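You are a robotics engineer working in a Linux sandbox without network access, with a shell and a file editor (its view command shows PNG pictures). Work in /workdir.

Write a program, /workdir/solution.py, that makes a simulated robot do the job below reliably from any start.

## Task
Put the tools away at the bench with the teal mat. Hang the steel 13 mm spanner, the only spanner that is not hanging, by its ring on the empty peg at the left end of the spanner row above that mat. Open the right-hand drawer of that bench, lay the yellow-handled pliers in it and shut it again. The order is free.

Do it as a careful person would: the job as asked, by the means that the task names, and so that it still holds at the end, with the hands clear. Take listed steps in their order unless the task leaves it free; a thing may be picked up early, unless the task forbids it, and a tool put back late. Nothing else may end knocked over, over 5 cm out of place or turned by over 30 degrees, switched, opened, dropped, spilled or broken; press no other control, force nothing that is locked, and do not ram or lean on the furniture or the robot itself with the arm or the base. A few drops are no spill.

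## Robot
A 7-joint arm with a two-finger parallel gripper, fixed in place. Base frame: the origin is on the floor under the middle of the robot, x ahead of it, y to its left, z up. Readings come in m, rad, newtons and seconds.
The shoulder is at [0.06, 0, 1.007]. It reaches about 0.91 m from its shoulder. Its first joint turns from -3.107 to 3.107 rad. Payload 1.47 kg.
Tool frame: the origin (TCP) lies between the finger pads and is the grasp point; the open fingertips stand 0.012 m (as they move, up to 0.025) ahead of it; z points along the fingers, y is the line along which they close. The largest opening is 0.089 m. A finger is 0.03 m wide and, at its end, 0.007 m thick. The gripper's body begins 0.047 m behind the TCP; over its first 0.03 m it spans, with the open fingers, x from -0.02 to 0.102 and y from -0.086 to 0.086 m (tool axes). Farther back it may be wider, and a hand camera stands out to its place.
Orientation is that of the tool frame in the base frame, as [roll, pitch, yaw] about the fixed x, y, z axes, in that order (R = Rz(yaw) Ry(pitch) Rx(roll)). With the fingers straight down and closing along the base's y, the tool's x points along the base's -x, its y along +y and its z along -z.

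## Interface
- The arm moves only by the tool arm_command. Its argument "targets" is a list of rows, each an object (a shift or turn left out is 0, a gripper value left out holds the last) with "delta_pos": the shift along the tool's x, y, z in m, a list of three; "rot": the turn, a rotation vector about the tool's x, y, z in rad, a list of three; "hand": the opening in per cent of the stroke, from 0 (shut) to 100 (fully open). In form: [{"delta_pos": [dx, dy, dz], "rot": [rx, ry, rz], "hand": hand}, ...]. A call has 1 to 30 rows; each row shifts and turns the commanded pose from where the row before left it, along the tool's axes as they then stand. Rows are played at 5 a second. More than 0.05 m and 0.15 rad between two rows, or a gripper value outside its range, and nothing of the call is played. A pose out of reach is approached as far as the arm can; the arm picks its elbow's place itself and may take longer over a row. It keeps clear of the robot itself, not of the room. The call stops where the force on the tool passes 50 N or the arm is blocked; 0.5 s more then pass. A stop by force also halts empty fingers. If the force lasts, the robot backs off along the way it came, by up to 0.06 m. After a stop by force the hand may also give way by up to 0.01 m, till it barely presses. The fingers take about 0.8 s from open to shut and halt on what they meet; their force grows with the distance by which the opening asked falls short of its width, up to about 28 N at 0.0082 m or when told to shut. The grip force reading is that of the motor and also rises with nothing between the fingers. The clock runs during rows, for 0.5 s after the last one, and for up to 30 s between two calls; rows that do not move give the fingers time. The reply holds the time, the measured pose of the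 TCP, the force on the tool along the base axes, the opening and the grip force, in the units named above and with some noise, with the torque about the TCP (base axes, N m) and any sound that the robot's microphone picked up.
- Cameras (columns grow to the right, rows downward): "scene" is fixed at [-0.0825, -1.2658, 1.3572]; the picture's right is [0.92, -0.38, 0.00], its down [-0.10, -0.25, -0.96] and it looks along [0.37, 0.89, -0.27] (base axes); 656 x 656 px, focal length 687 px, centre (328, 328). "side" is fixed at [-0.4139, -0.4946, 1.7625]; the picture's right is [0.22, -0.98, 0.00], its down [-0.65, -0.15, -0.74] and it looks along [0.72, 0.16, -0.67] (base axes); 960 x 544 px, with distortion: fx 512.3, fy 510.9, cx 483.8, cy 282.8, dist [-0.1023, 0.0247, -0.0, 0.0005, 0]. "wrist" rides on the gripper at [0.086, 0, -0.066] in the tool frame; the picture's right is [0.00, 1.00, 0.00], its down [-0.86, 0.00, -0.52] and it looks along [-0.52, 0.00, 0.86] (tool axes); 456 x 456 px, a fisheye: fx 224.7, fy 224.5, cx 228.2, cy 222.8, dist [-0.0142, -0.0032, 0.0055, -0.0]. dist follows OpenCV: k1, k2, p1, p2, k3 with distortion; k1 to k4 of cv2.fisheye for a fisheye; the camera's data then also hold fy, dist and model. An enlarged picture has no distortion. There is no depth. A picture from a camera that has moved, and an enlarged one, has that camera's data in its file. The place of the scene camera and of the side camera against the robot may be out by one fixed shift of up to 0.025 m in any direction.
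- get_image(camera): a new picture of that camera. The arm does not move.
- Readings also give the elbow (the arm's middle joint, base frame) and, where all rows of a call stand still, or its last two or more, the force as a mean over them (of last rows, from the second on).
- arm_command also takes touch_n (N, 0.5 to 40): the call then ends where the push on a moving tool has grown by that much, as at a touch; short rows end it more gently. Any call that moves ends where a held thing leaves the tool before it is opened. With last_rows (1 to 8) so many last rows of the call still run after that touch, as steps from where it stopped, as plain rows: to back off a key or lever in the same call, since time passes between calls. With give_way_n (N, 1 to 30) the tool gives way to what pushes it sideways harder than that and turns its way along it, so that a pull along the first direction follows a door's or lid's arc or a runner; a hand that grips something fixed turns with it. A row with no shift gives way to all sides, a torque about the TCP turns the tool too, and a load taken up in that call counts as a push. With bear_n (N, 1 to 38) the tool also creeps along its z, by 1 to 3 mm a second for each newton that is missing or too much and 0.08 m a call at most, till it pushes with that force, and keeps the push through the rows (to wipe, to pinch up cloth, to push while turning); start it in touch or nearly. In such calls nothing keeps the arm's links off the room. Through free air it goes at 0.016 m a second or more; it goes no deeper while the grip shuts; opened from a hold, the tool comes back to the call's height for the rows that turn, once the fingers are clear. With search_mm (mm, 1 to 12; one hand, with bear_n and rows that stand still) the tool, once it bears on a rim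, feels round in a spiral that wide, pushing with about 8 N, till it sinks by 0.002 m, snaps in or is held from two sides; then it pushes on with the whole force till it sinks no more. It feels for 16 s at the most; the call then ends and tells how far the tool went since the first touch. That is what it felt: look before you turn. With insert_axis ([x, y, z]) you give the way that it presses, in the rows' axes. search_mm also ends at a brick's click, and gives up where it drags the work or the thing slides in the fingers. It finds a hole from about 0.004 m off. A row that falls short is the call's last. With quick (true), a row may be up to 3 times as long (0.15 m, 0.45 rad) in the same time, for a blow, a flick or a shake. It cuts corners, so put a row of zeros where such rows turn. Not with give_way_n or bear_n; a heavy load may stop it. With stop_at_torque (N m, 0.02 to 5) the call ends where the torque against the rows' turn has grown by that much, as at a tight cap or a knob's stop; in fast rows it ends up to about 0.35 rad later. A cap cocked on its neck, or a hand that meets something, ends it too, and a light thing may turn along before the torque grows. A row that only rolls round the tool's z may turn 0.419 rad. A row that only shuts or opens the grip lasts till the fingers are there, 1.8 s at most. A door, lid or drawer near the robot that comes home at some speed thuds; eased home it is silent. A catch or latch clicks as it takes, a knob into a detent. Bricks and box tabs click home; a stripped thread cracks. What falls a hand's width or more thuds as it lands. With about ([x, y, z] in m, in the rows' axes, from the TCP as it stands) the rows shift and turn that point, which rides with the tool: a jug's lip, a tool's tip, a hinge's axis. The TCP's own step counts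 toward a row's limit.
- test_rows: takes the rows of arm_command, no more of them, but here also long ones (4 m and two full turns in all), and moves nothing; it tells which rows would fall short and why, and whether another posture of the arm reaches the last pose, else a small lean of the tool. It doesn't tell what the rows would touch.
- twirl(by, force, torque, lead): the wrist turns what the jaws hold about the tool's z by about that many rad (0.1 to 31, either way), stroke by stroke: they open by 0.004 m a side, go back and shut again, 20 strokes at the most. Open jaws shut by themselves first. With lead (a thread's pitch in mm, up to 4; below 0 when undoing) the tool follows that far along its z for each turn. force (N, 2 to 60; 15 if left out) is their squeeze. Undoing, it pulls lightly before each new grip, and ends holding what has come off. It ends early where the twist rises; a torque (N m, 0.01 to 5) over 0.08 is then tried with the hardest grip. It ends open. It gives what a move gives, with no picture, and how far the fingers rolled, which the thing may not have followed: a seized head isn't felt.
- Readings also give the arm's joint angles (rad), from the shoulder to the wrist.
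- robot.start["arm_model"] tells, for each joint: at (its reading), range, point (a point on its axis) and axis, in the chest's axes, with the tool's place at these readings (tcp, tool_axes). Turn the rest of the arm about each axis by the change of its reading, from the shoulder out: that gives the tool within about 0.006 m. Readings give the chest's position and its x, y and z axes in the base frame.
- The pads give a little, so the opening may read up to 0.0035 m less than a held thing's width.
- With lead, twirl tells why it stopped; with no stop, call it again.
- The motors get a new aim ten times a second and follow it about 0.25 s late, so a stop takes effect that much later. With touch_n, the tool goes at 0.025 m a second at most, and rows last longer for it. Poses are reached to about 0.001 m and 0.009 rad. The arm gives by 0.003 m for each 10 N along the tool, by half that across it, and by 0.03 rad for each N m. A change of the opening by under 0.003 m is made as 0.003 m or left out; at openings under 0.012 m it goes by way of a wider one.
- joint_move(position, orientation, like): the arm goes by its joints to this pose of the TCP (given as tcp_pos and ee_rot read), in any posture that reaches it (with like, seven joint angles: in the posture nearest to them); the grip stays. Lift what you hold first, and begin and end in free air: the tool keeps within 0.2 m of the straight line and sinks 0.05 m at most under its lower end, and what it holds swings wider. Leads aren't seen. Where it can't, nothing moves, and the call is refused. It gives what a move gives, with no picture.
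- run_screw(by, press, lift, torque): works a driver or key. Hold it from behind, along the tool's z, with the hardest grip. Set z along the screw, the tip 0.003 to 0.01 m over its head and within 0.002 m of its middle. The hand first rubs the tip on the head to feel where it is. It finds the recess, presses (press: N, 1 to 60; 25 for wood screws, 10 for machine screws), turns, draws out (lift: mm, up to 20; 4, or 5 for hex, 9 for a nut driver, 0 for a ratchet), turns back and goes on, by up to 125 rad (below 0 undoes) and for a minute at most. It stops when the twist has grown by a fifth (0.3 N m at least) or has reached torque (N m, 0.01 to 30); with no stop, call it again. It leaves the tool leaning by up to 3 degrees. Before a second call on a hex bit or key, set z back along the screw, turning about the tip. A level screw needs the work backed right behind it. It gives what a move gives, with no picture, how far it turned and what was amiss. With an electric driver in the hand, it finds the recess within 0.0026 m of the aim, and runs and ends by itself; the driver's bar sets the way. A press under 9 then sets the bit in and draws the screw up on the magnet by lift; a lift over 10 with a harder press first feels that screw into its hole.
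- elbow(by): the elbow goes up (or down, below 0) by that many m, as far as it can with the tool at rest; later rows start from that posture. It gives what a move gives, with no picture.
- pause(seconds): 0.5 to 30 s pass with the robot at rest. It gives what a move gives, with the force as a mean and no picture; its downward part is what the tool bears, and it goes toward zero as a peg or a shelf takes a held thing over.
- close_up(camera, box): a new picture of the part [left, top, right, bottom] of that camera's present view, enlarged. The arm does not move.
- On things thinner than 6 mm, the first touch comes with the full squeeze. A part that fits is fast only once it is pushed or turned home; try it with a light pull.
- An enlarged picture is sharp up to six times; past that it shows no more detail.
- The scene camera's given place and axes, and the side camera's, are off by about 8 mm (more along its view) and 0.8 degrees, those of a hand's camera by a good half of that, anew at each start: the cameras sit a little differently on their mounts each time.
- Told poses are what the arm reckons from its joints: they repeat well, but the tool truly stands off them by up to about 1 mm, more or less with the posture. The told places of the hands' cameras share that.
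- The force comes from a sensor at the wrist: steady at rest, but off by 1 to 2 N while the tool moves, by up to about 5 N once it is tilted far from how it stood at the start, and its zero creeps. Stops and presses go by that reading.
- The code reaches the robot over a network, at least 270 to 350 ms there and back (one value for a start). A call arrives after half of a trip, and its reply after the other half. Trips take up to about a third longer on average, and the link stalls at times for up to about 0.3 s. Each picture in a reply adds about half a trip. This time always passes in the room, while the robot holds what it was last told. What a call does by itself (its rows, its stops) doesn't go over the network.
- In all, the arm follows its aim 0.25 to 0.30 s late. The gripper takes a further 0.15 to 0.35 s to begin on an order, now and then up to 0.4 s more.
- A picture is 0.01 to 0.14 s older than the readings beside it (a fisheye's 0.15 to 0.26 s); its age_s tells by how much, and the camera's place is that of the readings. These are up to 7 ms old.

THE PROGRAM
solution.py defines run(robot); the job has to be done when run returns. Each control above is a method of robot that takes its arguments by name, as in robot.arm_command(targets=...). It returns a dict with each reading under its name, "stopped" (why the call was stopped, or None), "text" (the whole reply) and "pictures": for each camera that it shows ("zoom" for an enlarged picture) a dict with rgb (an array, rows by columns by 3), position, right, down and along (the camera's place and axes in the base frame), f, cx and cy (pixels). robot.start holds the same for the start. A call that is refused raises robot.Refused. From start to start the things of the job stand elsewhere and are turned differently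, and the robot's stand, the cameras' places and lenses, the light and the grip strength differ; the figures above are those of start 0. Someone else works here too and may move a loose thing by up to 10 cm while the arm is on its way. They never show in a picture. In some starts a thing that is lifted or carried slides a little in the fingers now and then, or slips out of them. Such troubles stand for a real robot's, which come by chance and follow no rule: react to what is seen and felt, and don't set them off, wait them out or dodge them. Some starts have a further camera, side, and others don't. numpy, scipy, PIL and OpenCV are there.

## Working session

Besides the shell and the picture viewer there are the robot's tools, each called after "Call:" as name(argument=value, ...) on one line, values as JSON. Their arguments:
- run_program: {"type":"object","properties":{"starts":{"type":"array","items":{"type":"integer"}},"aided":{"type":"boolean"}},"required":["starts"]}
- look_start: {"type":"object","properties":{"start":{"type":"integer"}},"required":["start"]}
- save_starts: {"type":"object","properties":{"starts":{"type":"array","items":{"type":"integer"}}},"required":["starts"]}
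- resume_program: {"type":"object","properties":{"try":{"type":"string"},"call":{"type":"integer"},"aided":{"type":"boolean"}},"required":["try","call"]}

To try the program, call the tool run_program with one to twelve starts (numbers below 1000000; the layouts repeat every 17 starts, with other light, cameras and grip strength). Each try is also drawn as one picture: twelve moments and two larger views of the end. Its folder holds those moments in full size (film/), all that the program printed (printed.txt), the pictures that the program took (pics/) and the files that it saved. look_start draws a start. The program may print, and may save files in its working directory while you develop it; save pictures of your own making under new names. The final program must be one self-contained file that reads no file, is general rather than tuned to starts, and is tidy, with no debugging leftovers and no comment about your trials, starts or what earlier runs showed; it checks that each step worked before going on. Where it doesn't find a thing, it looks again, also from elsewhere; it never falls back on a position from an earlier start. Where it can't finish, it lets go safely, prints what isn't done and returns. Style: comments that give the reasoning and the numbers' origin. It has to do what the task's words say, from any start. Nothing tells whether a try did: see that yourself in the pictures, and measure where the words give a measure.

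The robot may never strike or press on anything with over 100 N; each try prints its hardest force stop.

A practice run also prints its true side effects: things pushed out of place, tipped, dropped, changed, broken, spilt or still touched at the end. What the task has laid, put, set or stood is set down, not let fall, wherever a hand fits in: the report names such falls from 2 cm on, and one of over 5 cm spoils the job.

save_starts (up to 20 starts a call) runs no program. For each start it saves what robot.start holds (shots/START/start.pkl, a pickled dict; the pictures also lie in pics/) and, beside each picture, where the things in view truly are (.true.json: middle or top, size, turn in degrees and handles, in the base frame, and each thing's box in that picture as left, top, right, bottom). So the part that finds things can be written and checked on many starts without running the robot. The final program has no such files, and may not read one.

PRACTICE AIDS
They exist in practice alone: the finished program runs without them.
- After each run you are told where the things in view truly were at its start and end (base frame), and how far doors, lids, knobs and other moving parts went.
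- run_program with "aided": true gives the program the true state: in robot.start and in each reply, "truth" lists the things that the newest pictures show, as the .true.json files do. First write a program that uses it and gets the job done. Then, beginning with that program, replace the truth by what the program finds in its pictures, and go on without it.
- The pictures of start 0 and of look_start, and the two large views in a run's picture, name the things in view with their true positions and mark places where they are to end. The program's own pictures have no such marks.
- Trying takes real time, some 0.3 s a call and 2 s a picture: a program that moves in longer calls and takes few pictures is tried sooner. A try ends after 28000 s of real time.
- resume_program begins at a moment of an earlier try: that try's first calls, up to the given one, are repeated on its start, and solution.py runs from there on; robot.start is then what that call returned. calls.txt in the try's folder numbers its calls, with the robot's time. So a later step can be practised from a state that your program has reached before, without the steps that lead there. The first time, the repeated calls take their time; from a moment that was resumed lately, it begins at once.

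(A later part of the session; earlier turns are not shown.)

```bash
cd /workdir && cat dev/p5_find.py
```

```text
# The tools' outlines, measured in close-ups from above. x runs from the middle towards the
# spanner's ring and towards the pliers' jaws.
RING_AT, RING_RADIUS, HOLE_RADIUS, RING_THICKNESS = 0.085, 0.0126, 0.0067, 0.008
SHANK_WIDTH, HANDLE_WIDTH = 0.0115, 0.0098
HANDLE_LINE = np.array([(0.019, 0.003), (-0.005, 0.0152), (-0.047, 0.028), (-0.065, 0.0315)])


def spanner_outline(p):
    """Signed distance from the spanner's outline, negative inside."""
    x, y = p[..., 0], np.abs(p[..., 1])
    ring = np.abs(np.hypot(x - RING_AT, y) - (RING_RADIUS + HOLE_RADIUS) / 2) - (RING_RADIUS - HOLE_RADIUS) / 2
    shank = np.maximum(np.abs(x + 0.004) - 0.079, y - SHANK_WIDTH / 2)
    head = np.maximum(np.hypot(x + 0.089, y) - 0.0112, -0.089 - x)
    jaws = np.maximum(np.abs(x + 0.093) - 0.0045, np.abs(y - 0.0085) - 0.0023)
    return np.minimum.reduce([ring, shank, head, jaws])


def edge_outline(p):
    """The same for the spanner standing on its narrow edge, as it looks from a little aside."""
    return segment_distance(p, (-0.093, 0), (0.093, 0)) - 0.005


def handles_outline(p):
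    """Signed distance from the pliers' two yellow handles."""
    p = np.stack([p[..., 0], np.abs(p[..., 1])], axis=-1)
    return np.minimum.reduce([segment_distance(p, a, b)
                              for a, b in zip(HANDLE_LINE, HANDLE_LINE[1:])]) - HANDLE_WIDTH / 2


def pliers_outline(p):
    jaws = segment_distance(p, (0.02, 0), (0.068, 0)) - np.interp(p[..., 0], (0.02, 0.068), (0.009, 0.003))
    return np.minimum(handles_outline(p), jaws)


def steel_evidence(colours, on_mat, shown):
    """From -1 to 1: grey where the mat is teal, dark where the bench is white, and never yellow or red."""
    r, g, b = np.moveaxis(colours.astype(np.float32) + 4, -1, 0)
    if (on_mat & shown).sum() < 100:
        return np.zeros_like(r)
    mat_ratio, mat_green = np.median((r / g)[on_mat & shown]), np.median(g[on_mat & shown])
    grey, dark = (r / g - mat_ratio - 0.2) / 0.12, (0.7 - g / mat_green) / 0.15
    return np.clip(np.minimum(np.where(on_mat, grey, dark), (b / r - 0.6) / 0.1), -1, 1)


def dark_evidence(colours, on_mat, shown):
    """From -1 to 1: much darker than the mat. On its edge the spanner mirrors the mat and is not grey."""
    green = colours[..., 1].astype(np.float32) + 4
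    mat_green = np.median(green[on_mat & shown]) if (on_mat & shown).any() else 1.0
    return np.clip((0.65 - green / mat_green) / 0.1, -1, 1) * on_mat


def yellow_evidence(colours, *_):
    r, g, b = np.moveaxis(colours.astype(np.float32) + 4, -1, 0)
    return np.clip(np.minimum((g - b) / g - 0.3, np.minimum(r / g - 0.9, g / r - 0.6)) / 0.1, -1, 1)


def hidden_by_hand(view, places, opening):
    """Which places the fingers or the gripper's body hide from the wrist camera."""
    # The camera's told axes in the tool frame give the tool's axes back.
    own = np.array([[0, -0.857, -0.516], [1, 0, 0], [0, -0.516, 0.857]])
    rays = (places - view.position) @ view.axes @ own.T
    inward = np.minimum(rays[..., 0], -1e-6)
    hidden = LENS[2] + rays[..., 2] * (0.03 - LENS[0]) / inward < -0.04
    for face in (0.018, 0.0, -0.018):
        reach = (face - LENS[0]) / inward
        y, z = np.abs(rays[..., 1] * reach), LENS[2] + rays[..., 2] * reach
        hidden |= (reach < 1) & (z < 0.028) & (y > opening / 2 - 0.004) & (y < opening / 2 + 0.02 + 0.6 * (0.028 - z))
    return hidden


def stencil(outline, points):
    """Weights that sum to 1/2 inside an outline and to -1/2 on a band round it."""
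    distance = outline(points)
    inside, band = distance < 0, (distance > 0) & (distance < 0.005)
    return (0.5 * inside / inside.sum() - 0.5 * band / band.sum()).astype(np.float32)


def fine_stencil(outline):
    """The same as a list of points, in the tool's own plane, with their weights."""
    span = np.arange(-0.106, 0.106, 0.0007)
    points = np.stack(np.meshgrid(span, span), axis=-1).reshape(-1, 2)
    weights = stencil(outline, points)
    return points[weights != 0], weights[weights != 0]


def match_outline(evidence, xs, ys, outline):
    """The (x, y, yaw) where an outline fits a map of evidence (rows y, columns x), and its score."""
    cell = xs[1] - xs[0]
    coarse = cv2.GaussianBlur(evidence, (0, 0), 0.0012 / cell)[::2, ::2]
    span = np.arange(-53, 54) * 2 * cell
    square = np.stack(np.meshgrid(span, span), axis=-1)
    peaks = []
    for yaw in np.radians(np.arange(0, 360, 4)):
        scores = cv2.filter2D(coarse, -1, stencil(outline, square @ turn(UP, yaw)[:2, :2]),
                              borderType=cv2.BORDER_CONSTANT)
        row, column = np.unravel_index(scores.argmax(), scores.shape)
        peaks.append((scores.max(), xs[2 * column], ys[2 * row], yaw))
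    peaks.sort(reverse=True)

    points, weights = fine_stencil(outline)
    smooth = cv2.GaussianBlur(evidence, (0, 0), 0.7)

    def misfit(guess):
        at = ((points @ turn(UP, guess[2])[:2, :2].T + guess[:2] - (xs[0], ys[0])) / cell).astype(np.float32)
        return -float(cv2.remap(smooth, at[None, :, 0], at[None, :, 1], cv2.INTER_LINEAR)[0] @ weights)

    # The spanner's ends differ little, so the best fit is also tried end for end.
    guesses = [peak[1:] for peak in peaks[:3]] + [np.add(peaks[0][1:], (0, 0, np.pi))]
    steps = np.vstack([np.zeros(3), np.diag([0.003, 0.003, 0.03])])
    fits = [minimize(misfit, guess, method="Nelder-Mead",
                     options={"initial_simplex": guess + steps, "xatol": 1e-4, "fatol": 1e-4})
            for guess in map(np.array, guesses)]
    best = min(fits, key=lambda fit: fit.fun)
    return best.x, -best.fun


class Lying:
    """A tool that lies flat: its middle on the surface below it, and its axes."""

    def __init__(self, middle, yaw):
        self.middle, self.yaw, self.axes = middle, yaw, turn(UP, yaw)

    def world(self, x, y):
        return self.middle + self.axes @ np.array([x, y, 0.0])

    def same_place(self, other):
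        """Whether both ends agree to 8 mm; looks at a tool that lies still agree to about 3 mm."""
        return all(np.linalg.norm(self.world(x, 0) - other.world(x, 0)) < 0.008 for x in (-0.07, 0.07))


def find_lying(view, opening, bench, kind, in_drawer=False, expected=None):
    """A tool on the bench round the mat, or on the drawer's floor; or None.

    Where it is expected, half of the usual score will do, since the hand hides much from near by.
    """
    area, level = (bench.drawer.area(), bench.drawer.floor) if in_drawer else ((-0.22, 0.21, -0.37, 0.37), 0.0)
    xs, ys = np.arange(area[0], area[1], 0.001), np.arange(area[2], area[3], 0.001)
    # Both tools are widest about 5 mm above what they lie on.
    places = grid(bench.world([0, 0, level + 0.005]), bench.ahead, bench.left, xs, ys)
    colours, shown = view.sample(places)
    shown &= ~hidden_by_hand(view, places, opening)
    behind = bench.local(view.on_plane(view.project(places), bench.origin))
    on_mat = np.all(np.abs(behind[..., :2]) < MAT_SIZE / 2 - 0.001, axis=-1)
    evidence = (kind.evidence(colours, on_mat, shown) * shown).astype(np.float32)
    (x, y, yaw), score = match_outline(evidence, xs, ys, kind.marked)
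    print("  match", kind.name, np.array([x, y, np.degrees(yaw), score]))  #D
    lying = Lying(bench.world([x, y, level]), bench.yaw + yaw)
    least = kind.least_score / (2 if expected and lying.same_place(expected) else 1)
    # What fits at the very border of the area is the dark edge of something else.
    return lying if score > least and abs(y) < 0.33 else None


Leaning = namedtuple("Leaning", "middle axes")


def thin_steel(view):
    """From 0 to 1 for each pixel: narrow and colourless, before something lighter or coloured."""
    rgb = cv2.GaussianBlur(view.rgb.astype(np.float32) + 4, (0, 0), 0.8)
    value, colour = rgb.max(axis=-1), 1 - rgb.min(axis=-1) / rgb.max(axis=-1)
    # A shank is at most 20 pixels wide, so closing gives what is behind it.
    value_behind, colour_behind = (cv2.morphologyEx(image, cv2.MORPH_CLOSE, np.ones((25, 25), np.uint8))
                                   for image in (value, colour))
    stands_out = np.maximum((0.86 - value / value_behind) / 0.16, (colour_behind - colour - 0.14) / 0.12)
    return np.clip(np.minimum(stands_out, (0.6 - colour) / 0.15), 0, 1)


def find_leaning(views, bench):
    """The spanner where it stands on one end and leans towards the board; or None.

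    Only its shank's line is measured, as it may have rolled anyhow. The axes are those of one
    that shows its face to the aisle, x up the shank; the middle is that of its back.
    """
    images = [thin_steel(view) for view in views]

    def way(rise, bearing):
        return np.cos(rise) * heading(bearing) + np.sin(rise) * UP

    # The shank is a line of cells, starting on the bench, in which all views see steel.
    cell, corner, size = 0.003, np.array([-0.06, -0.2, 0.006]), (90, 160, 64)
    places = bench.world(corner + cell * np.indices(size).reshape(3, size[0], -1).transpose(1, 2, 0))
    agreed = np.prod([view.sample(places, image)[0] for view, image in zip(views, images)], axis=0)
    agreed = agreed.reshape(size) ** (1 / len(views))
    # The last 15 mm hold the dark corner between bench and board, and no foot.
    feet = np.column_stack(np.unravel_index(np.argsort(-agreed[:-5, :, 0], axis=None)[:600], (*size[:2], 1)))
    angles = np.radians([(rise, bearing) for rise in np.arange(10, 90, 2.5) for bearing in np.arange(-100, 101, 2.5)])
    lines = np.linspace(0, 2 * RING_AT, 15)[:, None, None] / cell * [way(*pair) for pair in angles]
    scores = np.array([map_coordinates(agreed, (foot + lines).T, order=0).mean(axis=1) for foot in feet])
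    foot, pair = np.unravel_index(scores.argmax(), scores.shape)

    # Then the line is centred on a bar with no steel beside it.
    aside = np.arange(-0.014, 0.0141, 0.001)
    core, flanks = np.exp(-(aside / 0.004) ** 2), np.abs(aside) > 0.0085
    profile = core / core.sum() - flanks / flanks.sum()

    def misfit(line):
        start, along = bench.world([*line[:2], corner[2]]), bench.axes @ way(*line[2:])
        bars = [view.sample(grid(start, unit(np.cross(along, start - view.position)), along, aside,
                                 np.arange(0.02, 0.16, 0.002)), image)[0] for view, image in zip(views, images)]
        return -np.mean(np.array(bars) @ profile)

    first = np.concatenate([(corner + cell * feet[foot])[:2], angles[pair]])
    steps = np.vstack([np.zeros(4), np.diag([0.004, 0.004, 0.04, 0.04])])
    fit = minimize(misfit, first, method="Nelder-Mead", options={"initial_simplex": first + steps, "xatol": 1e-4})
    along = way(*fit.x[2:])
    print("  leaning", scores.max(), -fit.fun, fit.x[:2], np.degrees(fit.x[2:]))  #D
    # Under 8 degrees of slope it counts as lying.
    if -fit.fun < 0.4 or along[2] < 0.14:
        return None
    axes = tool_axes(np.cross(along, np.cross(UP - (1, 0, 0), along)), along)
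    middle = np.array([*fit.x[:2], corner[2]]) + 0.09 * along - axes[:, 2] * RING_THICKNESS / 2
    return Leaning(bench.world(middle), bench.axes @ axes)


def shade(view, places, reach):
    """How much darker than the white board around it each place is (0 to 1); reach is in cells."""
    colours, shown = view.sample(places)
    grey = cv2.GaussianBlur(colours.astype(np.float32).mean(axis=-1), (0, 0), 0.8)
    board = cv2.morphologyEx(grey, cv2.MORPH_CLOSE, np.ones((reach, reach), np.uint8))
    return np.clip(1 - grey / (cv2.blur(board, (reach, reach)) + 1), 0, 1) * shown


def triangulate(origins, targets):
    """The place nearest to the rays from origins through targets, and their worst miss."""
    across = [np.eye(3) - np.outer(ray, ray) for ray in unit(np.subtract(targets, origins))]
    place = np.linalg.solve(sum(across), sum(m @ origin for m, origin in zip(across, origins)))
    return place, max(np.linalg.norm(m @ (place - origin)) for m, origin in zip(across, origins))


def hanging_rings(view, bench, depth):
    """The rings of the row of spanners above the mat, left to right, as seen on an upright plane."""
    places = grid(bench.world([depth, 0, 0]), -bench.left, -UP,
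                  np.arange(-0.3, 0.3, 0.001), np.arange(-0.5, -0.1, 0.001))
    # The spanners take 0.5 to 0.8 of the board's light, their shadows under 0.2.
    dark = np.clip((shade(view, places, 41) - 0.2) / 0.25, 0, 1).astype(np.float32)

    def flanks(image, by):
        return np.roll(image, by, axis=1), np.roll(image, -by, axis=1)

    # A shank is dark over 90 mm with light board beside it; its ring bulges out to both sides.
    line = cv2.blur(dark, (5, 90))
    shank = line - np.maximum(*flanks(line, 13))
    bulge = np.minimum(*flanks(cv2.blur(dark, (4, 14)), 8))
    strength = cv2.GaussianBlur(shank, (0, 0), 2).max(axis=0)
    rings = []
    for column in np.flatnonzero((strength > 0.6) & (strength == maximum_filter1d(strength, 31))):
        middle = np.argmax(shank[:, column] > 0.95 * shank[:, column].max())
        above = cv2.GaussianBlur(bulge, (0, 0), 2)[:middle, column]
        above[:max(middle - 90, 0)] = 0
        if above.max(initial=0) > 0.4:
            rings.append((above.argmax(), column))
    level = np.median([row for row, _ in rings]) if rings else 0
    return [places[row, column] for row, column in rings if abs(row - level) < 8]


def next_peg(views, bench):
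    """Where the tip of the peg left of the hanging spanners should be, and the first ring; or None."""
    rows = [hanging_rings(view, bench, 0.19) for view in views]
    if min(map(len, rows)) < 3:
        return None
    origins = [view.position for view in views]
    rings = [triangulate(origins, seen) for seen in zip(*rows)]
    if max(miss for _, miss in rings) > 0.005:
        return None
    local = bench.local([ring for ring, _ in rings])
    pitch, first = np.polyfit(np.arange(len(local)), local[:, 1], 1)
    # The hooks' tips stand 29 mm in front of the rings' middles and 14 mm above them.
    return bench.world([np.median(local[:, 0]) - 0.029, first - pitch, np.median(local[:, 2]) + 0.014])


def peg_tip(views, bench, near):
    """The middle of the hook's end face, from level close-ups; or None.

    The chrome hook is nearly as light as the board, but its end mirrors the dark shelf. It is
    the one dark spot with board above and beside it that all views put in the same place.
    """
    cell = 0.0002
    span = np.arange(-0.016, 0.016, cell)
    u, v = np.meshgrid(*[np.arange(-20, 21) * cell] * 2)
    spot, arch = np.hypot(u, v) < 0.0016, (np.abs(np.hypot(u, v) - 0.0027) < 0.0005) & (v < 0.0005)
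    kernel = (spot / spot.sum() - arch / arch.sum()).astype(np.float32)
    best = (0.0, None)
    for depth in np.arange(-0.018, 0.018, 0.0004):
        places = grid(near + depth * bench.ahead, -bench.left, -UP, span, span)
        scores = []
        for view in views:
            dark = shade(view, places, 35).astype(np.float32)
            # The board's holes are black, the end face only grey.
            dark[cv2.dilate((dark > 0.72).astype(np.uint8), np.ones((7, 7), np.uint8)) > 0] = 0
            scores.append(np.maximum(cv2.filter2D(dark, -1, kernel), 0))
        agreed = np.prod(scores, axis=0) ** (1 / len(views))
        if agreed.max() > best[0]:
            best = agreed.max(), places[np.unravel_index(agreed.argmax(), agreed.shape)]
    # The slanted end face looks 2.7 mm high, so the spot fits 0.6 mm below its middle.
    return best[1] + 0.0006 * UP if best[0] > 0.2 else None


def tip_through_ring(view, bench, tip):
    """The hook's tip, put right across the view from a close-up through the held ring.

    From this side the end face hardly shows. But right under it the chrome mirrors the green of
    the mat and the tape measure, in a strip 1.7 mm wide that begins 1.7 mm below the tip.
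    """
    cell = 0.0001
    span = np.arange(-0.009, 0.009, cell)
    places = grid(tip, -bench.left, -UP, span, span)
    colours = view.sample(places - 0.0017 * UP)[0].astype(np.float32)
    green = (colours[..., 1] - colours[..., 0]) / (colours[..., 1] + 20)
    u, v = np.meshgrid(*[np.arange(-17, 18) * cell] * 2)
    strip = (np.abs(u) < 0.00085) & (v > 0)
    scores = cv2.filter2D(green, -1, (strip / strip.sum() - ~strip / (~strip).sum()).astype(np.float32))
    print("  glint", scores.max(), bench.local(places[np.unravel_index(scores.argmax(), scores.shape)]) - bench.local(tip))  #D
    return places[np.unravel_index(scores.argmax(), scores.shape)] if scores.max() > 0.06 else tip


def find_handle(views, bench, xs):
    """The middle of the right-hand drawer's handle in the bench frame, within the depths xs; or None.

    It is a light bar, 0.11 m long, before two light plates on the black front. Only at the
    right depth do views from different heights agree on where these are.
    """
    ys, zs = np.arange(-0.33, 0.08, 0.001), np.arange(-0.22, -0.05, 0.001)
    y, z = np.abs(np.meshgrid(np.arange(-75, 76) * 0.001, np.arange(-35, 36) * 0.001))

    def kernel(inside, around):
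        return (inside / inside.sum() - around / around.sum()).astype(np.float32)

    bar = kernel((y < 0.04) & (z < 0.0045), (y < 0.035) & (z > 0.0065) & (z < 0.012))
    to_plate = np.maximum(np.abs(y - 0.05) - 0.009, z - 0.0165)
    plates = kernel(to_plate < -0.001, (to_plate > 0.001) & (to_plate < 0.008))

    def light(view, x):
        colours, shown = view.sample(grid(bench.world([x, 0, 0]), bench.left, UP, ys, zs))
        grey = colours.astype(np.float32).mean(axis=-1)
        black = np.percentile(grey[shown], 25) if shown.any() else 0
        return (np.clip((grey - black - 8) / 25, 0, 1) * shown).astype(np.float32)

    best = (0.0, None)
    for x in xs:
        scores = [np.maximum(cv2.filter2D(light(view, x + behind), -1, shape), 0)
                  for view in views for behind, shape in ((0, bar), (Drawer.STANDOFF, plates))]
        agreed = np.prod(scores, axis=0) ** (1 / len(scores))
        if agreed.max() > best[0]:
            row, column = np.unravel_index(agreed.argmax(), agreed.shape)
            best = agreed.max(), np.array([x, ys[column], zs[row]])
    print("  handle", best)  #D
    return best[1] if best[0] > 0.3 else None


def held_ring(view, pinch, ring, sideways):
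    """The middle and the axis of the held spanner's ring, dark before the board; or None.

    ring is where it should be. The pads keep the shank running through the pinch and nearly
    square to sideways, so that the ring's middle also gives its axis.
    """
    def axis_at(middle):
        return unit(np.cross(middle - pinch, sideways))

    cell = 0.00025
    span = np.arange(-0.04, 0.04, cell)
    up = unit(ring - pinch)
    places = grid(ring, sideways, up, span, span)
    dark = np.clip((shade(view, places, 121) - 0.1) / 0.3, 0, 1).astype(np.float32)
    radius = np.hypot(*np.meshgrid(*[np.arange(-90, 91) * cell] * 2))
    best = (0.0,)
    for scale in np.arange(0.7, 1.35, 0.05):
        inner, outer = 0.95 * scale * HOLE_RADIUS, 1.05 * scale * RING_RADIUS
        wall, hole = (radius > inner) & (radius < outer), radius < 0.9 * inner
        around = (radius > outer) & (radius < outer + 0.004)
        kernel = wall / wall.sum() - 0.5 * hole / hole.sum() - 0.5 * around / around.sum()
        scores = cv2.filter2D(dark, -1, kernel.astype(np.float32))
        if scores.max() > best[0]:
            best = scores.max(), scale, places[np.unravel_index(scores.argmax(), scores.shape)]
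    if best[0] < 0.4:
        return None
    _, scale, seen = best

    # Spokes from the hole outward, all round but along the shank, meet the wall's two edges.
    steps = np.arange(0.5 * HOLE_RADIUS, 1.4 * RING_RADIUS, 0.0001) * scale
    angles = np.radians(np.arange(-135, 136, 5))[:, None, None]
    spokes = seen + steps[None, :, None] * (np.cos(angles) * up + np.sin(angles) * sideways)
    grey = view.sample(spokes)[0].astype(np.float32).mean(axis=-1)
    slope = np.gradient(cv2.GaussianBlur(np.log(grey + 20), (9, 1), 1.5), axis=1)
    inside = steps < scale * (HOLE_RADIUS + RING_RADIUS) / 2
    rows = np.arange(len(spokes))
    inner = unit(spokes[rows, np.argmin(slope * inside, axis=1)] - view.position)
    outer = unit(spokes[rows, np.argmax(slope * ~inside, axis=1)] - view.position)

    def misses(guess):
        middle, twist = guess[:3], guess[3]
        axis = unit(axis_at(middle) + twist * sideways)

        def radii(rays):
            faces = [(np.dot(middle - view.position, axis) + side * RING_THICKNESS / 2) / (rays @ axis)
                     for side in (-1, 1)]
            return [np.linalg.norm(np.cross(view.position + rays * reach[:, None] - middle, axis), axis=1)
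                    for reach in faces]

        # Seen askew, both faces narrow the hole and widen the outline. Edges are sharp to 0.2 mm.
        return np.concatenate([np.maximum(*radii(inner)) - HOLE_RADIUS,
                               np.minimum(*radii(outer)) - RING_RADIUS]) / 0.0002

    first = view.position + (seen - view.position) / scale
    fits = [least_squares(misses, [*first, twist], loss="cauchy", x_scale=[0.001] * 3 + [0.1]) for twist in (-0.1, 0.1)]
    fit = min(fits, key=lambda fit: fit.cost)
    print("  ring", best[:2], np.median(np.abs(fit.fun)), fit.x[3])  #D
    return (fit.x[:3], axis_at(fit.x[:3])) if np.median(np.abs(fit.fun)) < 2 else None


def free_places(view, opening, bench):
    """Places on the drawer's floor where the pliers would lie on nothing else, with costs."""
    drawer = bench.drawer
    front, back, right, left = drawer.area()
    cell = 0.002
    xs, ys = np.arange(front, back, cell), np.arange(right, left, cell)
    places = grid(bench.world([0, 0, drawer.floor + 0.004]), bench.ahead, bench.left, xs, ys)
    colours, shown = view.sample(places)
    shown &= ~hidden_by_hand(view, places, opening)
    # Things differ from the plain floor around them, in colour or in brightness.
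    floor = cv2.medianBlur(colours, 25).astype(np.float32)
    change = np.abs(cv2.GaussianBlur(colours.astype(np.float32), (0, 0), 1) - floor).max(axis=-1)
    clutter = np.clip(change / (floor.mean(axis=-1) + 10) / 0.2 - 0.5, 0, 1)
    # The yellow pliers themselves, should they have fallen in, will be gone.
    own = cv2.dilate((yellow_evidence(colours) > 0).astype(np.uint8), np.ones((7, 7), np.uint8)) > 0
    clutter = np.where(shown, clutter * ~own, 0.3).astype(np.float32)
    # Black things are hard to see in the shade at the back, so the front is preferred.
    off_centre = np.hypot(*np.meshgrid(xs - front - 0.09, (ys - ys.mean()) / 3))
    span = np.arange(-55, 56) * cell
    square = np.stack(np.meshgrid(span, span), axis=-1)
    found = []
    for yaw in np.radians(np.arange(0, 360, 15)):
        distance = pliers_outline(square @ turn(UP, yaw)[:2, :2])
        # The fingers need 15 mm beside a handle; more room than that is better still.
        weights = np.clip(1 - distance / 0.035, 0, 1) ** 2
        near = cv2.filter2D(clutter, -1, (weights / weights.sum()).astype(np.float32))
        within = cv2.erode(np.ones(clutter.shape, np.uint8), (distance < 0.015).astype(np.uint8),
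                           borderType=cv2.BORDER_CONSTANT, borderValue=0)
        cost = 60 * near + 15 * off_centre
        for row, column in 4 * np.argwhere((within > 0)[::4, ::4] & (cost[::4, ::4] < 3)):
            place = Lying(bench.world([xs[column], ys[row], drawer.floor]), bench.yaw + yaw)
            found.append((place, cost[row, column]))
    return found
```

```bash
cd /workdir && cat dev/p3_cam.py dev/p4_mat.py dev/p6_grasp.py; cat dev/resume_head.py dev/r2.py dev/r3.py
```

```text
# The wrist camera in the tool frame, and the usual error of its told place and axes, as the
# robot's description gives them.
LENS = np.array([0.086, 0.0, -0.066])
MOUNT_ERROR = np.array([0.004, 0.004, 0.008, 0.008, 0.008, 0.008])


class View:
    """A picture with its camera. mount corrects the told place and axes (6 numbers, own axes)."""

    def __init__(self, picture, mount=None):
        self.picture = picture
        self.rgb = picture["rgb"]
        self.axes = np.column_stack([picture[key] for key in ("right", "down", "along")])
        self.position = np.array(picture["position"], float)
        if mount is not None:
            self.position = self.position + self.axes @ mount[:3]
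            self.axes = self.axes @ Rotation.from_rotvec(mount[3:]).as_matrix()
        self.focal = np.array([picture["f"], picture.get("fy", picture["f"])])
        # The told centre counts from the picture's corner, array indices from a pixel's middle.
        self.centre = np.array([picture["cx"], picture["cy"]]) - 0.5
        self.fisheye = picture.get("model") == "fisheye"
        self.dist = np.array(picture.get("dist", np.zeros(5)), float)

    def stretch(self, radius):
        """The lens's radial factor; its tangential terms are under a third of a pixel."""
        k, r2 = self.dist, radius * radius
        if self.fisheye:
            return 1 + r2 * (k[0] + r2 * (k[1] + r2 * (k[2] + r2 * k[3])))
        return 1 + r2 * (k[0] + r2 * (k[1] + r2 * k[4]))

    def project(self, points):
        p = (np.asarray(points, float) - self.position) @ self.axes
        off = np.linalg.norm(p[..., :2], axis=-1) + 1e-12
        angle = np.arctan2(off, p[..., 2])
        radius = angle if self.fisheye else np.tan(np.minimum(angle, 1.3))
        return p[..., :2] * (radius * self.stretch(radius) / off)[..., None] * self.focal + self.centre

    def rays(self, pixels):
        p = (np.asarray(pixels, float) - self.centre) / self.focal
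        seen = np.linalg.norm(p, axis=-1) + 1e-12
        radius = seen
        for _ in range(10):
            radius = seen / self.stretch(radius)
        angle = radius if self.fisheye else np.arctan(radius)
        local = np.concatenate([p * (np.sin(angle) / seen)[..., None], np.cos(angle)[..., None]], axis=-1)
        return local @ self.axes.T

    def on_plane(self, pixels, point, normal=UP):
        rays = self.rays(pixels)
        return self.position + rays * (np.dot(point - self.position, normal) / (rays @ normal))[..., None]

    def sample(self, points, image=None):
        """The picture's values at a 2-D array of places in the room, and which of them it shows."""
        pixels = self.project(points).astype(np.float32)
        image = self.rgb if image is None else image
        values = cv2.remap(image, pixels[..., 0], pixels[..., 1], cv2.INTER_LINEAR,
                           borderMode=cv2.BORDER_REPLICATE)
        shown = np.all((pixels >= 0) & (pixels <= np.array(image.shape[1::-1]) - 1), axis=-1)
        if self.fisheye:
            shown &= np.linalg.norm(pixels - self.centre, axis=-1) < 0.52 * image.shape[0]
        return values, shown


def grid(origin, across, down, us, vs):
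    """Places origin + u * across + v * down, as rows (v) by columns (u)."""
    return origin + np.asarray(us)[None, :, None] * across + np.asarray(vs)[:, None, None] * down


def viewpoint(target, direction, distance, side):
    """A tool pose whose camera sees target along direction, in the part that the fingers leave free.

    That part is centred 20 degrees above the camera's axis, 11 degrees inward of the tool's z.
    """
    rot = tool_axes(direction, side) @ turn([0, 1, 0], np.radians(11))
    return target - unit(direction) * distance - rot @ LENS, rot


MAT_SIZE = np.array([0.30, 0.45])   # an A3 cutting mat
MAT_THICKNESS = 0.003
USUAL_BENCH_HEIGHT = 0.93           # only to aim the first looks; the wrist camera measures it


def teal(rgb):
    """Teal is told by ratios of the colours, which light and exposure leave alone."""
    r, g, b = np.moveaxis(rgb.astype(np.float32), -1, 0)
    return (g > 1.3 * r + 4) & (b > 0.72 * g) & (b < 1.35 * g) & (g > 35)


def largest_blob(mask):
    count, labels, stats, _ = cv2.connectedComponentsWithStats(mask.astype(np.uint8))
    if count < 2:
        return np.zeros(mask.shape, bool)
    return labels == 1 + np.argmax(stats[1:, cv2.CC_STAT_AREA])


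def rough_bench(view, shoulder, height):
    """The bench from the teal patch in any picture, to a few centimetres; None if there is none."""
    cell = 0.004
    span = np.arange(-1.2, 1.2, cell)
    places = grid(np.array([0, 0, height]), np.array([1.0, 0, 0]), np.array([0, 1.0, 0]), span, span)
    colours, shown = view.sample(places)
    mask = (teal(colours) & shown).astype(np.uint8)
    mask = cv2.morphologyEx(mask, cv2.MORPH_CLOSE, np.ones((7, 7), np.uint8))
    mask = largest_blob(cv2.morphologyEx(mask, cv2.MORPH_OPEN, np.ones((7, 7), np.uint8)))
    if not 0.55 < mask.sum() * cell ** 2 / MAT_SIZE.prod() < 1.4:
        return None
    # The mat's own rectangle is laid over the patch, which a picture's border may have cut.
    points = places[mask][::5, :2]

    def overhang(guess):
        local = (points - guess[:2]) @ turn(UP, guess[2])[:2, :2]
        return np.sum(np.maximum(np.abs(local) - 0.95 * MAT_SIZE / 2, 0) ** 2)

    fits = [minimize(overhang, [*points.mean(axis=0), yaw], method="Powell") for yaw in np.arange(0, 3, 0.5)]
    x, y, yaw = min(fits, key=lambda fit: fit.fun).x
    # The robot stands in the aisle, so the pegboard is on the mat's far side.
    if np.dot(heading(yaw)[:2], np.array([x, y]) - shoulder[:2]) < 0:
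        yaw += np.pi
    return Bench([x, y, height], yaw)


def mat_edges(view, bench, reach):
    """Where the picture passes from the mat to the white top: rows of (column, row, axis, sign)."""
    found = []
    across = np.linspace(-reach, reach, 61)
    for axis in (0, 1):
        for sign in (-1, 1):
            out, along = sign * bench.axes[:, axis], bench.axes[:, 1 - axis]
            spots = np.linspace(-0.9, 0.9, 25) * MAT_SIZE[1 - axis] / 2
            places = grid(bench.origin + out * MAT_SIZE[axis] / 2, out, along, across, spots)
            colours, shown = view.sample(places)
            for line, colour, seen in zip(places, colours.astype(np.float32), shown):
                inside = np.flatnonzero(teal(colour))
                if not seen.all() or len(inside) < 5 or inside[-1] > len(across) - 5:
                    continue
                # Red differs most between the two. The edge is where it is halfway up.
                red, last = colour[:, 0], inside[-1]
                margin = int(np.ceil(0.005 / (across[1] - across[0])))
                low, high = np.median(red[inside]), red[last:last + margin + 1].max()
                if high < 1.7 * low or last - margin < 0:
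                    continue
                top = last + int(np.argmax(red[last:last + margin + 1]))
                k = np.flatnonzero(red[:top] < (low + high) / 2)[-1]
                share = ((low + high) / 2 - red[k]) / (red[k + 1] - red[k])
                found.append([*view.project(line[k] + share * (line[k + 1] - line[k])), axis, sign])
    return np.array(found).reshape(-1, 4)


def fit_bench(pictures, bench):
    """Fit the mat's pose and the wrist camera's mount to the mat's edges in several pictures.

    The mount is told some millimetres wrong, as much as the ring has play on the peg. Views
    with the hand turned differently tell that error from the mat's own place.
    """
    state = np.concatenate([bench.origin, [bench.yaw], np.zeros(6)])

    def misses(state, edges):
        guess, mount = Bench(state[:3], state[3]), state[4:]
        out = []
        for picture, edge in zip(pictures, edges):
            view, axis, sign = View(picture, mount), edge[:, 2].astype(int), edge[:, 3]
            lens, rays = guess.local(view.position), view.rays(edge[:, :2]) @ guess.axes
            # Of a side that faces the camera, the lower edge is seen against the bench.
            level = np.where(lens[axis] * sign > MAT_SIZE[axis] / 2, -MAT_THICKNESS, 0.0)
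            points = lens + rays * ((level - lens[2]) / rays[:, 2])[:, None]
            # Each miss counts in units of its usual size; for an edge that is 0.4 pixels.
            out.append((points[np.arange(len(edge)), axis] * sign - MAT_SIZE[axis] / 2) / 0.0006)
        return np.concatenate(out + [mount / MOUNT_ERROR])

    for reach in (0.03, 0.012, 0.009):
        edges = [mat_edges(View(picture, state[4:]), Bench(state[:3], state[3]), reach) for picture in pictures]
        # Each of the four sides must show in two pictures, or the mat could slide in the fit.
        sides = [np.bincount((2 * edge[:, 2] + (edge[:, 3] > 0)).astype(int), minlength=4) for edge in edges]
        if (np.array(sides) >= 10).sum(axis=0).min() < 2:
            return None
        fit = least_squares(misses, state, args=(edges,), loss="soft_l1", x_scale=0.01)
        state = fit.x
    print("  fit", fit.cost, len(fit.fun), state)  #D
    if np.median(np.abs(fit.fun)) > 1.5 or np.abs(state[4:] / MOUNT_ERROR).max() > 5:
        return None
    return Bench(state[:3], state[3]), state[4:]


# The fingers, as the robot's description gives them, at openings under 0.03 m.
FINGER_REACH, FINGER_WIDTH, FINGER_THICKNESS = 0.025, 0.03, 0.007


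class Spanner:
    name, width = "spanner", SHANK_WIDTH
    evidence, marked, outline = map(staticmethod, (steel_evidence, spanner_outline, spanner_outline))
    least_score = 0.46      # other dark, narrow things fit its outline by up to 0.38
    balls = [(x, 0) for x in np.linspace(-0.09, 0.09, 7)]
    # A hold is (x, y, heading of the camera's side). With the ring 0.1 m out on that side, the
    # camera looks through it.
    holds = [(RING_AT - 0.1, 0, 0)]
    # Leaning back brings the hand nearer to the shelf at the peg.
    leans, rolls, lean_cost = (0, 5, -5, 10, -10, 15), (0, -3, 3), 0.25
    # Holds and leans that are only good for fetching it nearer.
    far_holds, far_leans = [(0, 0, 0), (0, 0, 180)], (0, 15, 25, 35, 45)


class SpannerOnEdge:
    name = "spanner on its edge"  #D
    evidence, marked = map(staticmethod, (dark_evidence, edge_outline))
    least_score = 0.4       # the pliers and the mat's border fit by up to 0.33


class Pliers:
    name, width = "pliers", HANDLE_WIDTH
    evidence, marked, outline = map(staticmethod, (yellow_evidence, handles_outline, pliers_outline))
    least_score = 0.4       # nothing else here is yellow and forked
    balls = [(0.065, 0), (0.04, 0), (0.015, 0), (-0.02, 0), (-0.055, 0.03), (-0.055, -0.03)]
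    # The straight part of either handle, splayed by 17 degrees, with room for a finger inside it.
    holds = [(-0.024, side * 0.021, end - side * 17) for side in (-1, 1) for end in (0, 180)]
    # With more roll, the higher finger would miss the handle's middle.
    leans, rolls, lean_cost = (0, 8, 16, 23, 30), (0, -4, 4, -8, 8), 0.09
    far_holds, far_leans = holds, (38, 45)


def standing_height(rot, opening):
    """The TCP's height over a surface that the lowest corner of the fingertips touches."""
    rise = rot[2]
    return (-rise[2] * FINGER_REACH + abs(rise[0]) * FINGER_WIDTH / 2
            + abs(rise[1]) * (opening / 2 + FINGER_THICKNESS))


def way_down(pos, rot, bench, shoulder):
    """From a height at which the camera sees a whole tool, to just over it, to the surface.

    The arm reaches less far at that height, so the way begins nearer to the shoulder.
    """
    over = pos + 0.018 * UP
    high = over - 0.07 * rot[:, 2] + 0.04 * unit((shoulder - over) * (1, 1, 0))
    if over[2] < bench.origin[2]:
        high = np.array([*over[:2], bench.origin[2] + 0.08])
    return [(place, rot) for place in (high, over, pos - 0.004 * UP)]


class Grasp:
    """A pose with the fingertips down on the surface, astride a part of a lying tool.

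    To reach far, the hand leans along the part or rolls across it (degrees).
    """

    GAP = 0.024     # the opening on the way down: 6 mm of play on each side of the part

    def __init__(self, kind, lying, hold, lean, roll):
        self.kind, self.source, self.hold, self.tilts = kind, lying, hold, (lean, roll)
        self.makeshift = hold not in kind.holds or lean not in kind.leans
        x, y, side = hold
        self.cost = kind.lean_cost * abs(lean) + (roll / 3.5) ** 2
        self.rot = (tool_axes(-UP, heading(lying.yaw + np.radians(side)))
                    @ turn([1, 0, 0], np.radians(roll)) @ turn([0, 1, 0], np.radians(lean)))
        # The pads pinch the part 4 mm above the surface; leaning, they do so with their low corner.
        along, rise = -0.01 * np.clip(lean / 20, -1, 1), self.rot[2]
        self.pinch = np.array([along, 0, (0.004 - standing_height(self.rot, self.GAP) - rise[0] * along) / rise[2]])
        self.pos = lying.world(x, y) + 0.004 * UP - self.rot @ self.pinch
        # The tool's pose in the hand.
        self.middle, self.axes = self.rot.T @ (lying.middle - self.pos), self.rot.T @ lying.axes

    def load(self):
        return np.array([[*(self.middle + self.axes @ (x, y, 0.005)), 0.013] for x, y in self.kind.balls])

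    def laying(self, place):
        """The hand's pose when the tool lies at that place."""
        rot = place.axes @ self.axes.T
        return place.middle - rot @ self.middle, rot


def resumed(robot, name):
    import pickle
    np.set_printoptions(precision=4, suppress=True, linewidth=200, legacy="1.25")
    print("keys", list(robot.start))
    job = Job(robot)
    d = pickle.load(open(f"/workdir/runs/{name}/data.pkl", "rb"))
    job.bench, job.mount = Bench(*d["bench"][:2]), d["bench"][2]
    job.tip = job.bench.world([0.1606, 0.0562, 0.384])
    job.arm.rest()
    return job


def run(robot):
    name = "010_start34" if robot.start["tcp_pos"][0] > 0.5 else "008_start26"
    job = resumed(robot, name)
    print(attempt(job, job.stow_spanner, 3))


def run(robot):
    import pickle, builtins
    np.set_printoptions(precision=4, suppress=True, linewidth=200, legacy="1.25")
    log = open("log.txt", "w")
    global print
    print = lambda *a: (builtins.print(*a, file=log, flush=True), ":" in str(a[0]) and builtins.print(*a))
    job = Job(robot)
    attempt(job, job.survey, 2)
    pickle.dump(job.data, open("data.pkl", "wb"))
    places = [(-0.11, -0.04, 20), (-0.06, -0.04, 20), (-0.04, -0.02, 18), (-0.022, -0.001, 15), (-0.009, 0.0025, 20), (-0.004, 0.0007, 20), (0.002, -0.003, 20)]
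    rnd = np.random.default_rng(int(abs(job.bench.origin.sum()) * 1e5))
    todo = sorted(rnd.choice(len(places), 3, replace=False))
    thread = job.thread

    def dropping(poses):
        if not todo:
            return thread(poses)
        k = todo.pop(0)
        ring = poses[0][1].T @ (job.tip + job.THREADING[0][0] * job.bench.ahead + job.THREADING[0][1] * UP - poses[0][0])
        axis = poses[0][1].T @ turn(job.bench.left, np.radians(20)) @ job.bench.ahead
        if k > 4:
            job.arm.glide(*poses[0], step=0.01)
        job.arm.move(*job.ring_pose(ring, axis, *places[k]), step=0.01 if k < 5 else 0.002)
        job.arm.grip(0.016)
        job.arm.rest()
        job.arm.grip(0)
        raise Trouble(f"dropped at {places[k]}")

    job.thread = dropping
    print("result:", attempt(job, job.stow_spanner, 5))
```

```bash
cd /workdir && ls runs | tail -30; cat dev/logs.sh; for s in 15 16; do echo == $s; grep -n "match spanner\|grasp\|:" runs/017_start$s/log.txt | head -60; done
```

```text
008_start25
008_start26
008_start27
008_start29
009_start22
009_start23
009_start24
009_start26
009_start28
009_start29
009_start30
009_start31
010_start29
010_start32
010_start33
010_start34
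010_start35
010_start36
011_start34
012_start26
013_start34
014_start26
015_start26
016_start26
017_start1
017_start12
017_start15
017_start16
017_start2
017_start5
for d in /workdir/runs/$1_start*; do echo "== $(basename $d)"; python3 - $d/log.txt <<'P'
import sys,re
out=[]
for l in open(sys.argv[1]):
    l=l.strip()
    l=re.sub(r'(\d\.\d{4})\d+',r'\1',l);l=re.sub(r'\s+',' ',l)
    if l.startswith('match'): p=l.replace('[',' ').replace(']',' ').split();out.append('m%s(%.3f %.3f %.0f|%.2f)'%(p[1][0],*map(float,p[2:6])));continue
    if l.startswith('ring ('): out.append('r'+l[5:l.index(')')+1]+l[l.index(')')+1:][:5]);continue
    if l.startswith('handle ('): out.append('h'+re.sub(r'array|[\[\]() ]','',l[6:]));continue
    if l.startswith('fit'): l=' '.join(l.split()[:3])
    if l.startswith(('slid','handle 0','gripped 0.01','gripped 0.009')): continue
    if l.startswith(('threaded','laid','home')): l=l[:l.rindex('[')]
    l=l.replace('(the held thing left the tool; the commanded pose is now the measured one)','(left)')
    if l.startswith('lifted'): l=l[:14]
    if l.startswith('ring moved'): l=l[5:l.index(']')+1]
    if l.startswith('tip'): l=l[:l.index(']')+1]
    if l.startswith(('slid','handle','gripped')) and len(sys.argv)<3 and 0: continue
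    if l.startswith('handle'): l=l[:l.index(']')+1]
    out.append(l)
print('; '.join(out))
P
done
== 15
3:  match spanner [ -0.0247   0.0971 324.5256   0.7694]
4:spanner grasp (-0.015, 0, 0) (0, 0)
5:  match spanner [ -0.0244   0.0975 324.5228   0.8003]
6:  match spanner [ -0.0252   0.0976 324.8119   0.6444]
16:stow spanner: dropped at (-0.11, -0.04, 20)
19:  match spanner [  0.0552   0.0593 183.0368   0.5733]
20:spanner grasp (-0.015, 0, 0) (-10, 0)
21:  match spanner [  0.0808   0.049  356.2769   0.603 ]
22:spanner grasp (-0.015, 0, 0) (15, 0)
23:  match spanner [ 0.0746  0.0534 -1.7983  0.6753]
24:spanner grasp (-0.015, 0, 0) (15, 0)
25:  match spanner [  0.0752   0.0523 357.6553   0.6675]
26:  match spanner [  0.0646   0.0552 180.2931   0.4648]
27:spanner grasp (0, 0, 180) (15, 0)
28:  match spanner [  0.0745   0.0519 357.4379   0.6785]
29:spanner grasp (-0.015, 0, 0) (15, 0)
30:  match spanner [ 0.0752  0.053  -2.047   0.6704]
31:  match spanner [  0.0647   0.0546 179.9985   0.4732]
32:spanner grasp (0, 0, 180) (15, 0)
33:  match spanner [  0.0745   0.0521 357.4411   0.6795]
34:spanner grasp (-0.015, 0, 0) (15, 0)
35:  match spanner [  0.075    0.0526 357.8036   0.6657]
36:  match spanner [  0.0642   0.0554 180.4691   0.4514]
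37:  match spanner [0.079  0.0589 2.0815 0.5864]
38:spanner grasp (-0.015, 0, 0) (15, 0)
39:  match spanner [  0.0745   0.051  356.8647   0.6776]
40:stow spanner: the spanner could not be picked up
43:  match spanner [0.0805 0.059  1.7834 0.5829]
44:spanner grasp (-0.015, 0, 0) (15, 0)
45:  match spanner [  0.0744   0.051  356.8266   0.677 ]
46:spanner grasp (-0.015, 0, 0) (15, 0)
47:  match spanner [  0.0751   0.053  357.9519   0.6635]
48:  match spanner [  0.0648   0.0554 180.5315   0.4471]
49:  match spanner [0.0786 0.0591 2.1793 0.5881]
50:spanner grasp (-0.015, 0, 0) (15, 0)
51:  match spanner [  0.0747   0.0509 356.8097   0.6739]
52:spanner grasp (-0.015, 0, 0) (15, 0)
53:  match spanner [  0.0751   0.0533 358.0143   0.6692]
54:  match spanner [  0.0649   0.0552 180.2597   0.4682]
55:spanner grasp (0, 0, 180) (15, 0)
56:  match spanner [  0.0744   0.0522 357.3797   0.6758]
57:spanner grasp (-0.015, 0, 0) (15, 0)
58:  match spanner [  0.075    0.0529 357.9215   0.6651]
59:  match spanner [  0.0646   0.0554 180.425    0.4521]
60:  match spanner [0.0784 0.0591 2.1243 0.5853]
61:spanner grasp (-0.015, 0, 0) (15, 0)
62:  match spanner [  0.0747   0.051  356.78     0.6733]
63:spanner grasp (-0.015, 0, 0) (15, 0)
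64:  match spanner [  0.0751   0.053  357.9528   0.6676]
65:  match spanner [  0.0646   0.0553 180.5109   0.4549]
66:stow spanner: the spanner could not be picked up
69:  match spanner [  0.0552   0.0593 182.965    0.5755]
70:spanner grasp (-0.015, 0, 0) (-10, 0)
71:  match spanner [  0.0808   0.049  356.2611   0.6032]
72:spanner grasp (-0.015, 0, 0) (15, 0)
73:  match spanner [ 0.0745  0.0532 -1.8166  0.6761]
74:spanner grasp (-0.015, 0, 0) (15, 0)
75:  match spanner [  0.0752   0.0523 357.5933   0.6698]
76:  match spanner [0.0692 0.0554 0.8477 0.4479]
77:  match spanner [0.0783 0.059  2.1324 0.5863]
== 16
3:  match spanner [ -0.0528   0.1053 191.7785   0.7142]
4:spanner grasp (-0.015, 0, 0) (0, 0)
5:  match spanner [ -0.0526   0.1067 191.6407   0.8024]
6:  match spanner [ -0.053    0.1069 191.682    0.7602]
16:stow spanner: dropped at (-0.11, -0.04, 20)
19:  match spanner [0.0787 0.0633 4.3812 0.5931]
20:spanner grasp (-0.015, 0, 0) (15, 0)
21:  match spanner [ 0.0747  0.0529 -1.5529  0.6651]
22:spanner grasp (-0.015, 0, 0) (15, 0)
23:  match spanner [ 0.0753  0.0553 -0.1457  0.6616]
24:  match spanner [0.0745 0.0573 1.6345 0.5275]
29:stow spanner: the spanner's ring was not seen in the hand
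33:  match spanner [0.0497 0.0571 0.5345 0.7227]
34:spanner grasp (-0.015, 0, 0) (0, 0)
35:  match spanner [0.0477 0.0563 0.3429 0.8077]
36:  match spanner [0.047  0.056  0.3756 0.7893]
46:stow spanner: dropped at (-0.022, -0.001, 15)
50:  match spanner [ 0.081  -0.0379 -0.67    0.7056]
51:spanner grasp (-0.015, 0, 0) (15, 0)
52:  match spanner [ 0.0788 -0.0381 -0.67    0.7796]
53:  match spanner [ 0.0779 -0.0381 -0.6442  0.723 ]
63:stow spanner: dropped at (-0.004, 0.0007, 20)
66:  match spanner [  0.1126  -0.0004 346.4786   0.578 ]
67:spanner grasp (0, 0, 0) (35, 0)
68:  match spanner [  0.112   -0.0011 346.8139   0.6639]
69:  match spanner [  0.1231  -0.0036 167.0014   0.4162]
70:  match spanner [  0.1126  -0.0003 346.5774   0.5811]
71:spanner grasp (0, 0, 0) (35, 0)
72:  match spanner [  0.1119  -0.0012 346.8242   0.6625]
73:  match spanner [  0.1229  -0.0036 167.1062   0.4086]
74:  match spanner [  0.1126  -0.0003 346.5757   0.5855]
75:spanner grasp (0, 0, 0) (35, 0)
76:  match spanner [  0.1119  -0.001  346.8166   0.6694]
77:  match spanner [  0.1231  -0.0037 167.1034   0.413 ]
78:  match spanner [  0.1126  -0.0004 346.518    0.575 ]
79:spanner grasp (0, 0, 0) (35, 0)
80:  match spanner [  0.1122  -0.0012 346.7907   0.6638]
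81:  match spanner [  0.123   -0.0039 166.8203   0.4152]
82:  match spanner [  0.1126  -0.0003 346.5043   0.5817]
83:spanner grasp (0, 0, 0) (35, 0)
84:  match spanner [  0.1122  -0.001  346.8137   0.668 ]
85:  match spanner [  0.1233  -0.0037 166.9964   0.4258]
86:  match spanner [  0.1128  -0.0003 346.4492   0.5819]
87:spanner grasp (0, 0, 0) (35, 0)
88:  match spanner [  0.1121  -0.0008 346.8022   0.6663]
89:  match spanner [  0.1231  -0.0035 167.285    0.4196]
90:  match spanner [  0.1125  -0.0001 346.5757   0.5768]
91:spanner grasp (0, 0, 0) (35, 0)
92:  match spanner [  0.1118  -0.0009 346.8067   0.6714]
93:  match spanner [  0.123   -0.0038 167.0885   0.4124]
94:  match spanner [  0.1125  -0.0003 346.5761   0.5818]
95:spanner grasp (0, 0, 0) (35, 0)
96:  match spanner [  0.1121  -0.0009 346.8034   0.6685]
97:  match spanner [  0.1231  -0.0039 167.2018   0.4198]
98:stow spanner: the spanner could not be picked up
101:  match spanner [  0.1124  -0.0003 346.5762   0.5853]
102:spanner grasp (0, 0, 0) (35, 0)
103:  match spanner [  0.1122  -0.001  346.7569   0.6669]
104:  match spanner [  0.1231  -0.0036 167.2346   0.4111]
105:  match spanner [  0.1128  -0.0003 346.5181   0.5835]
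```

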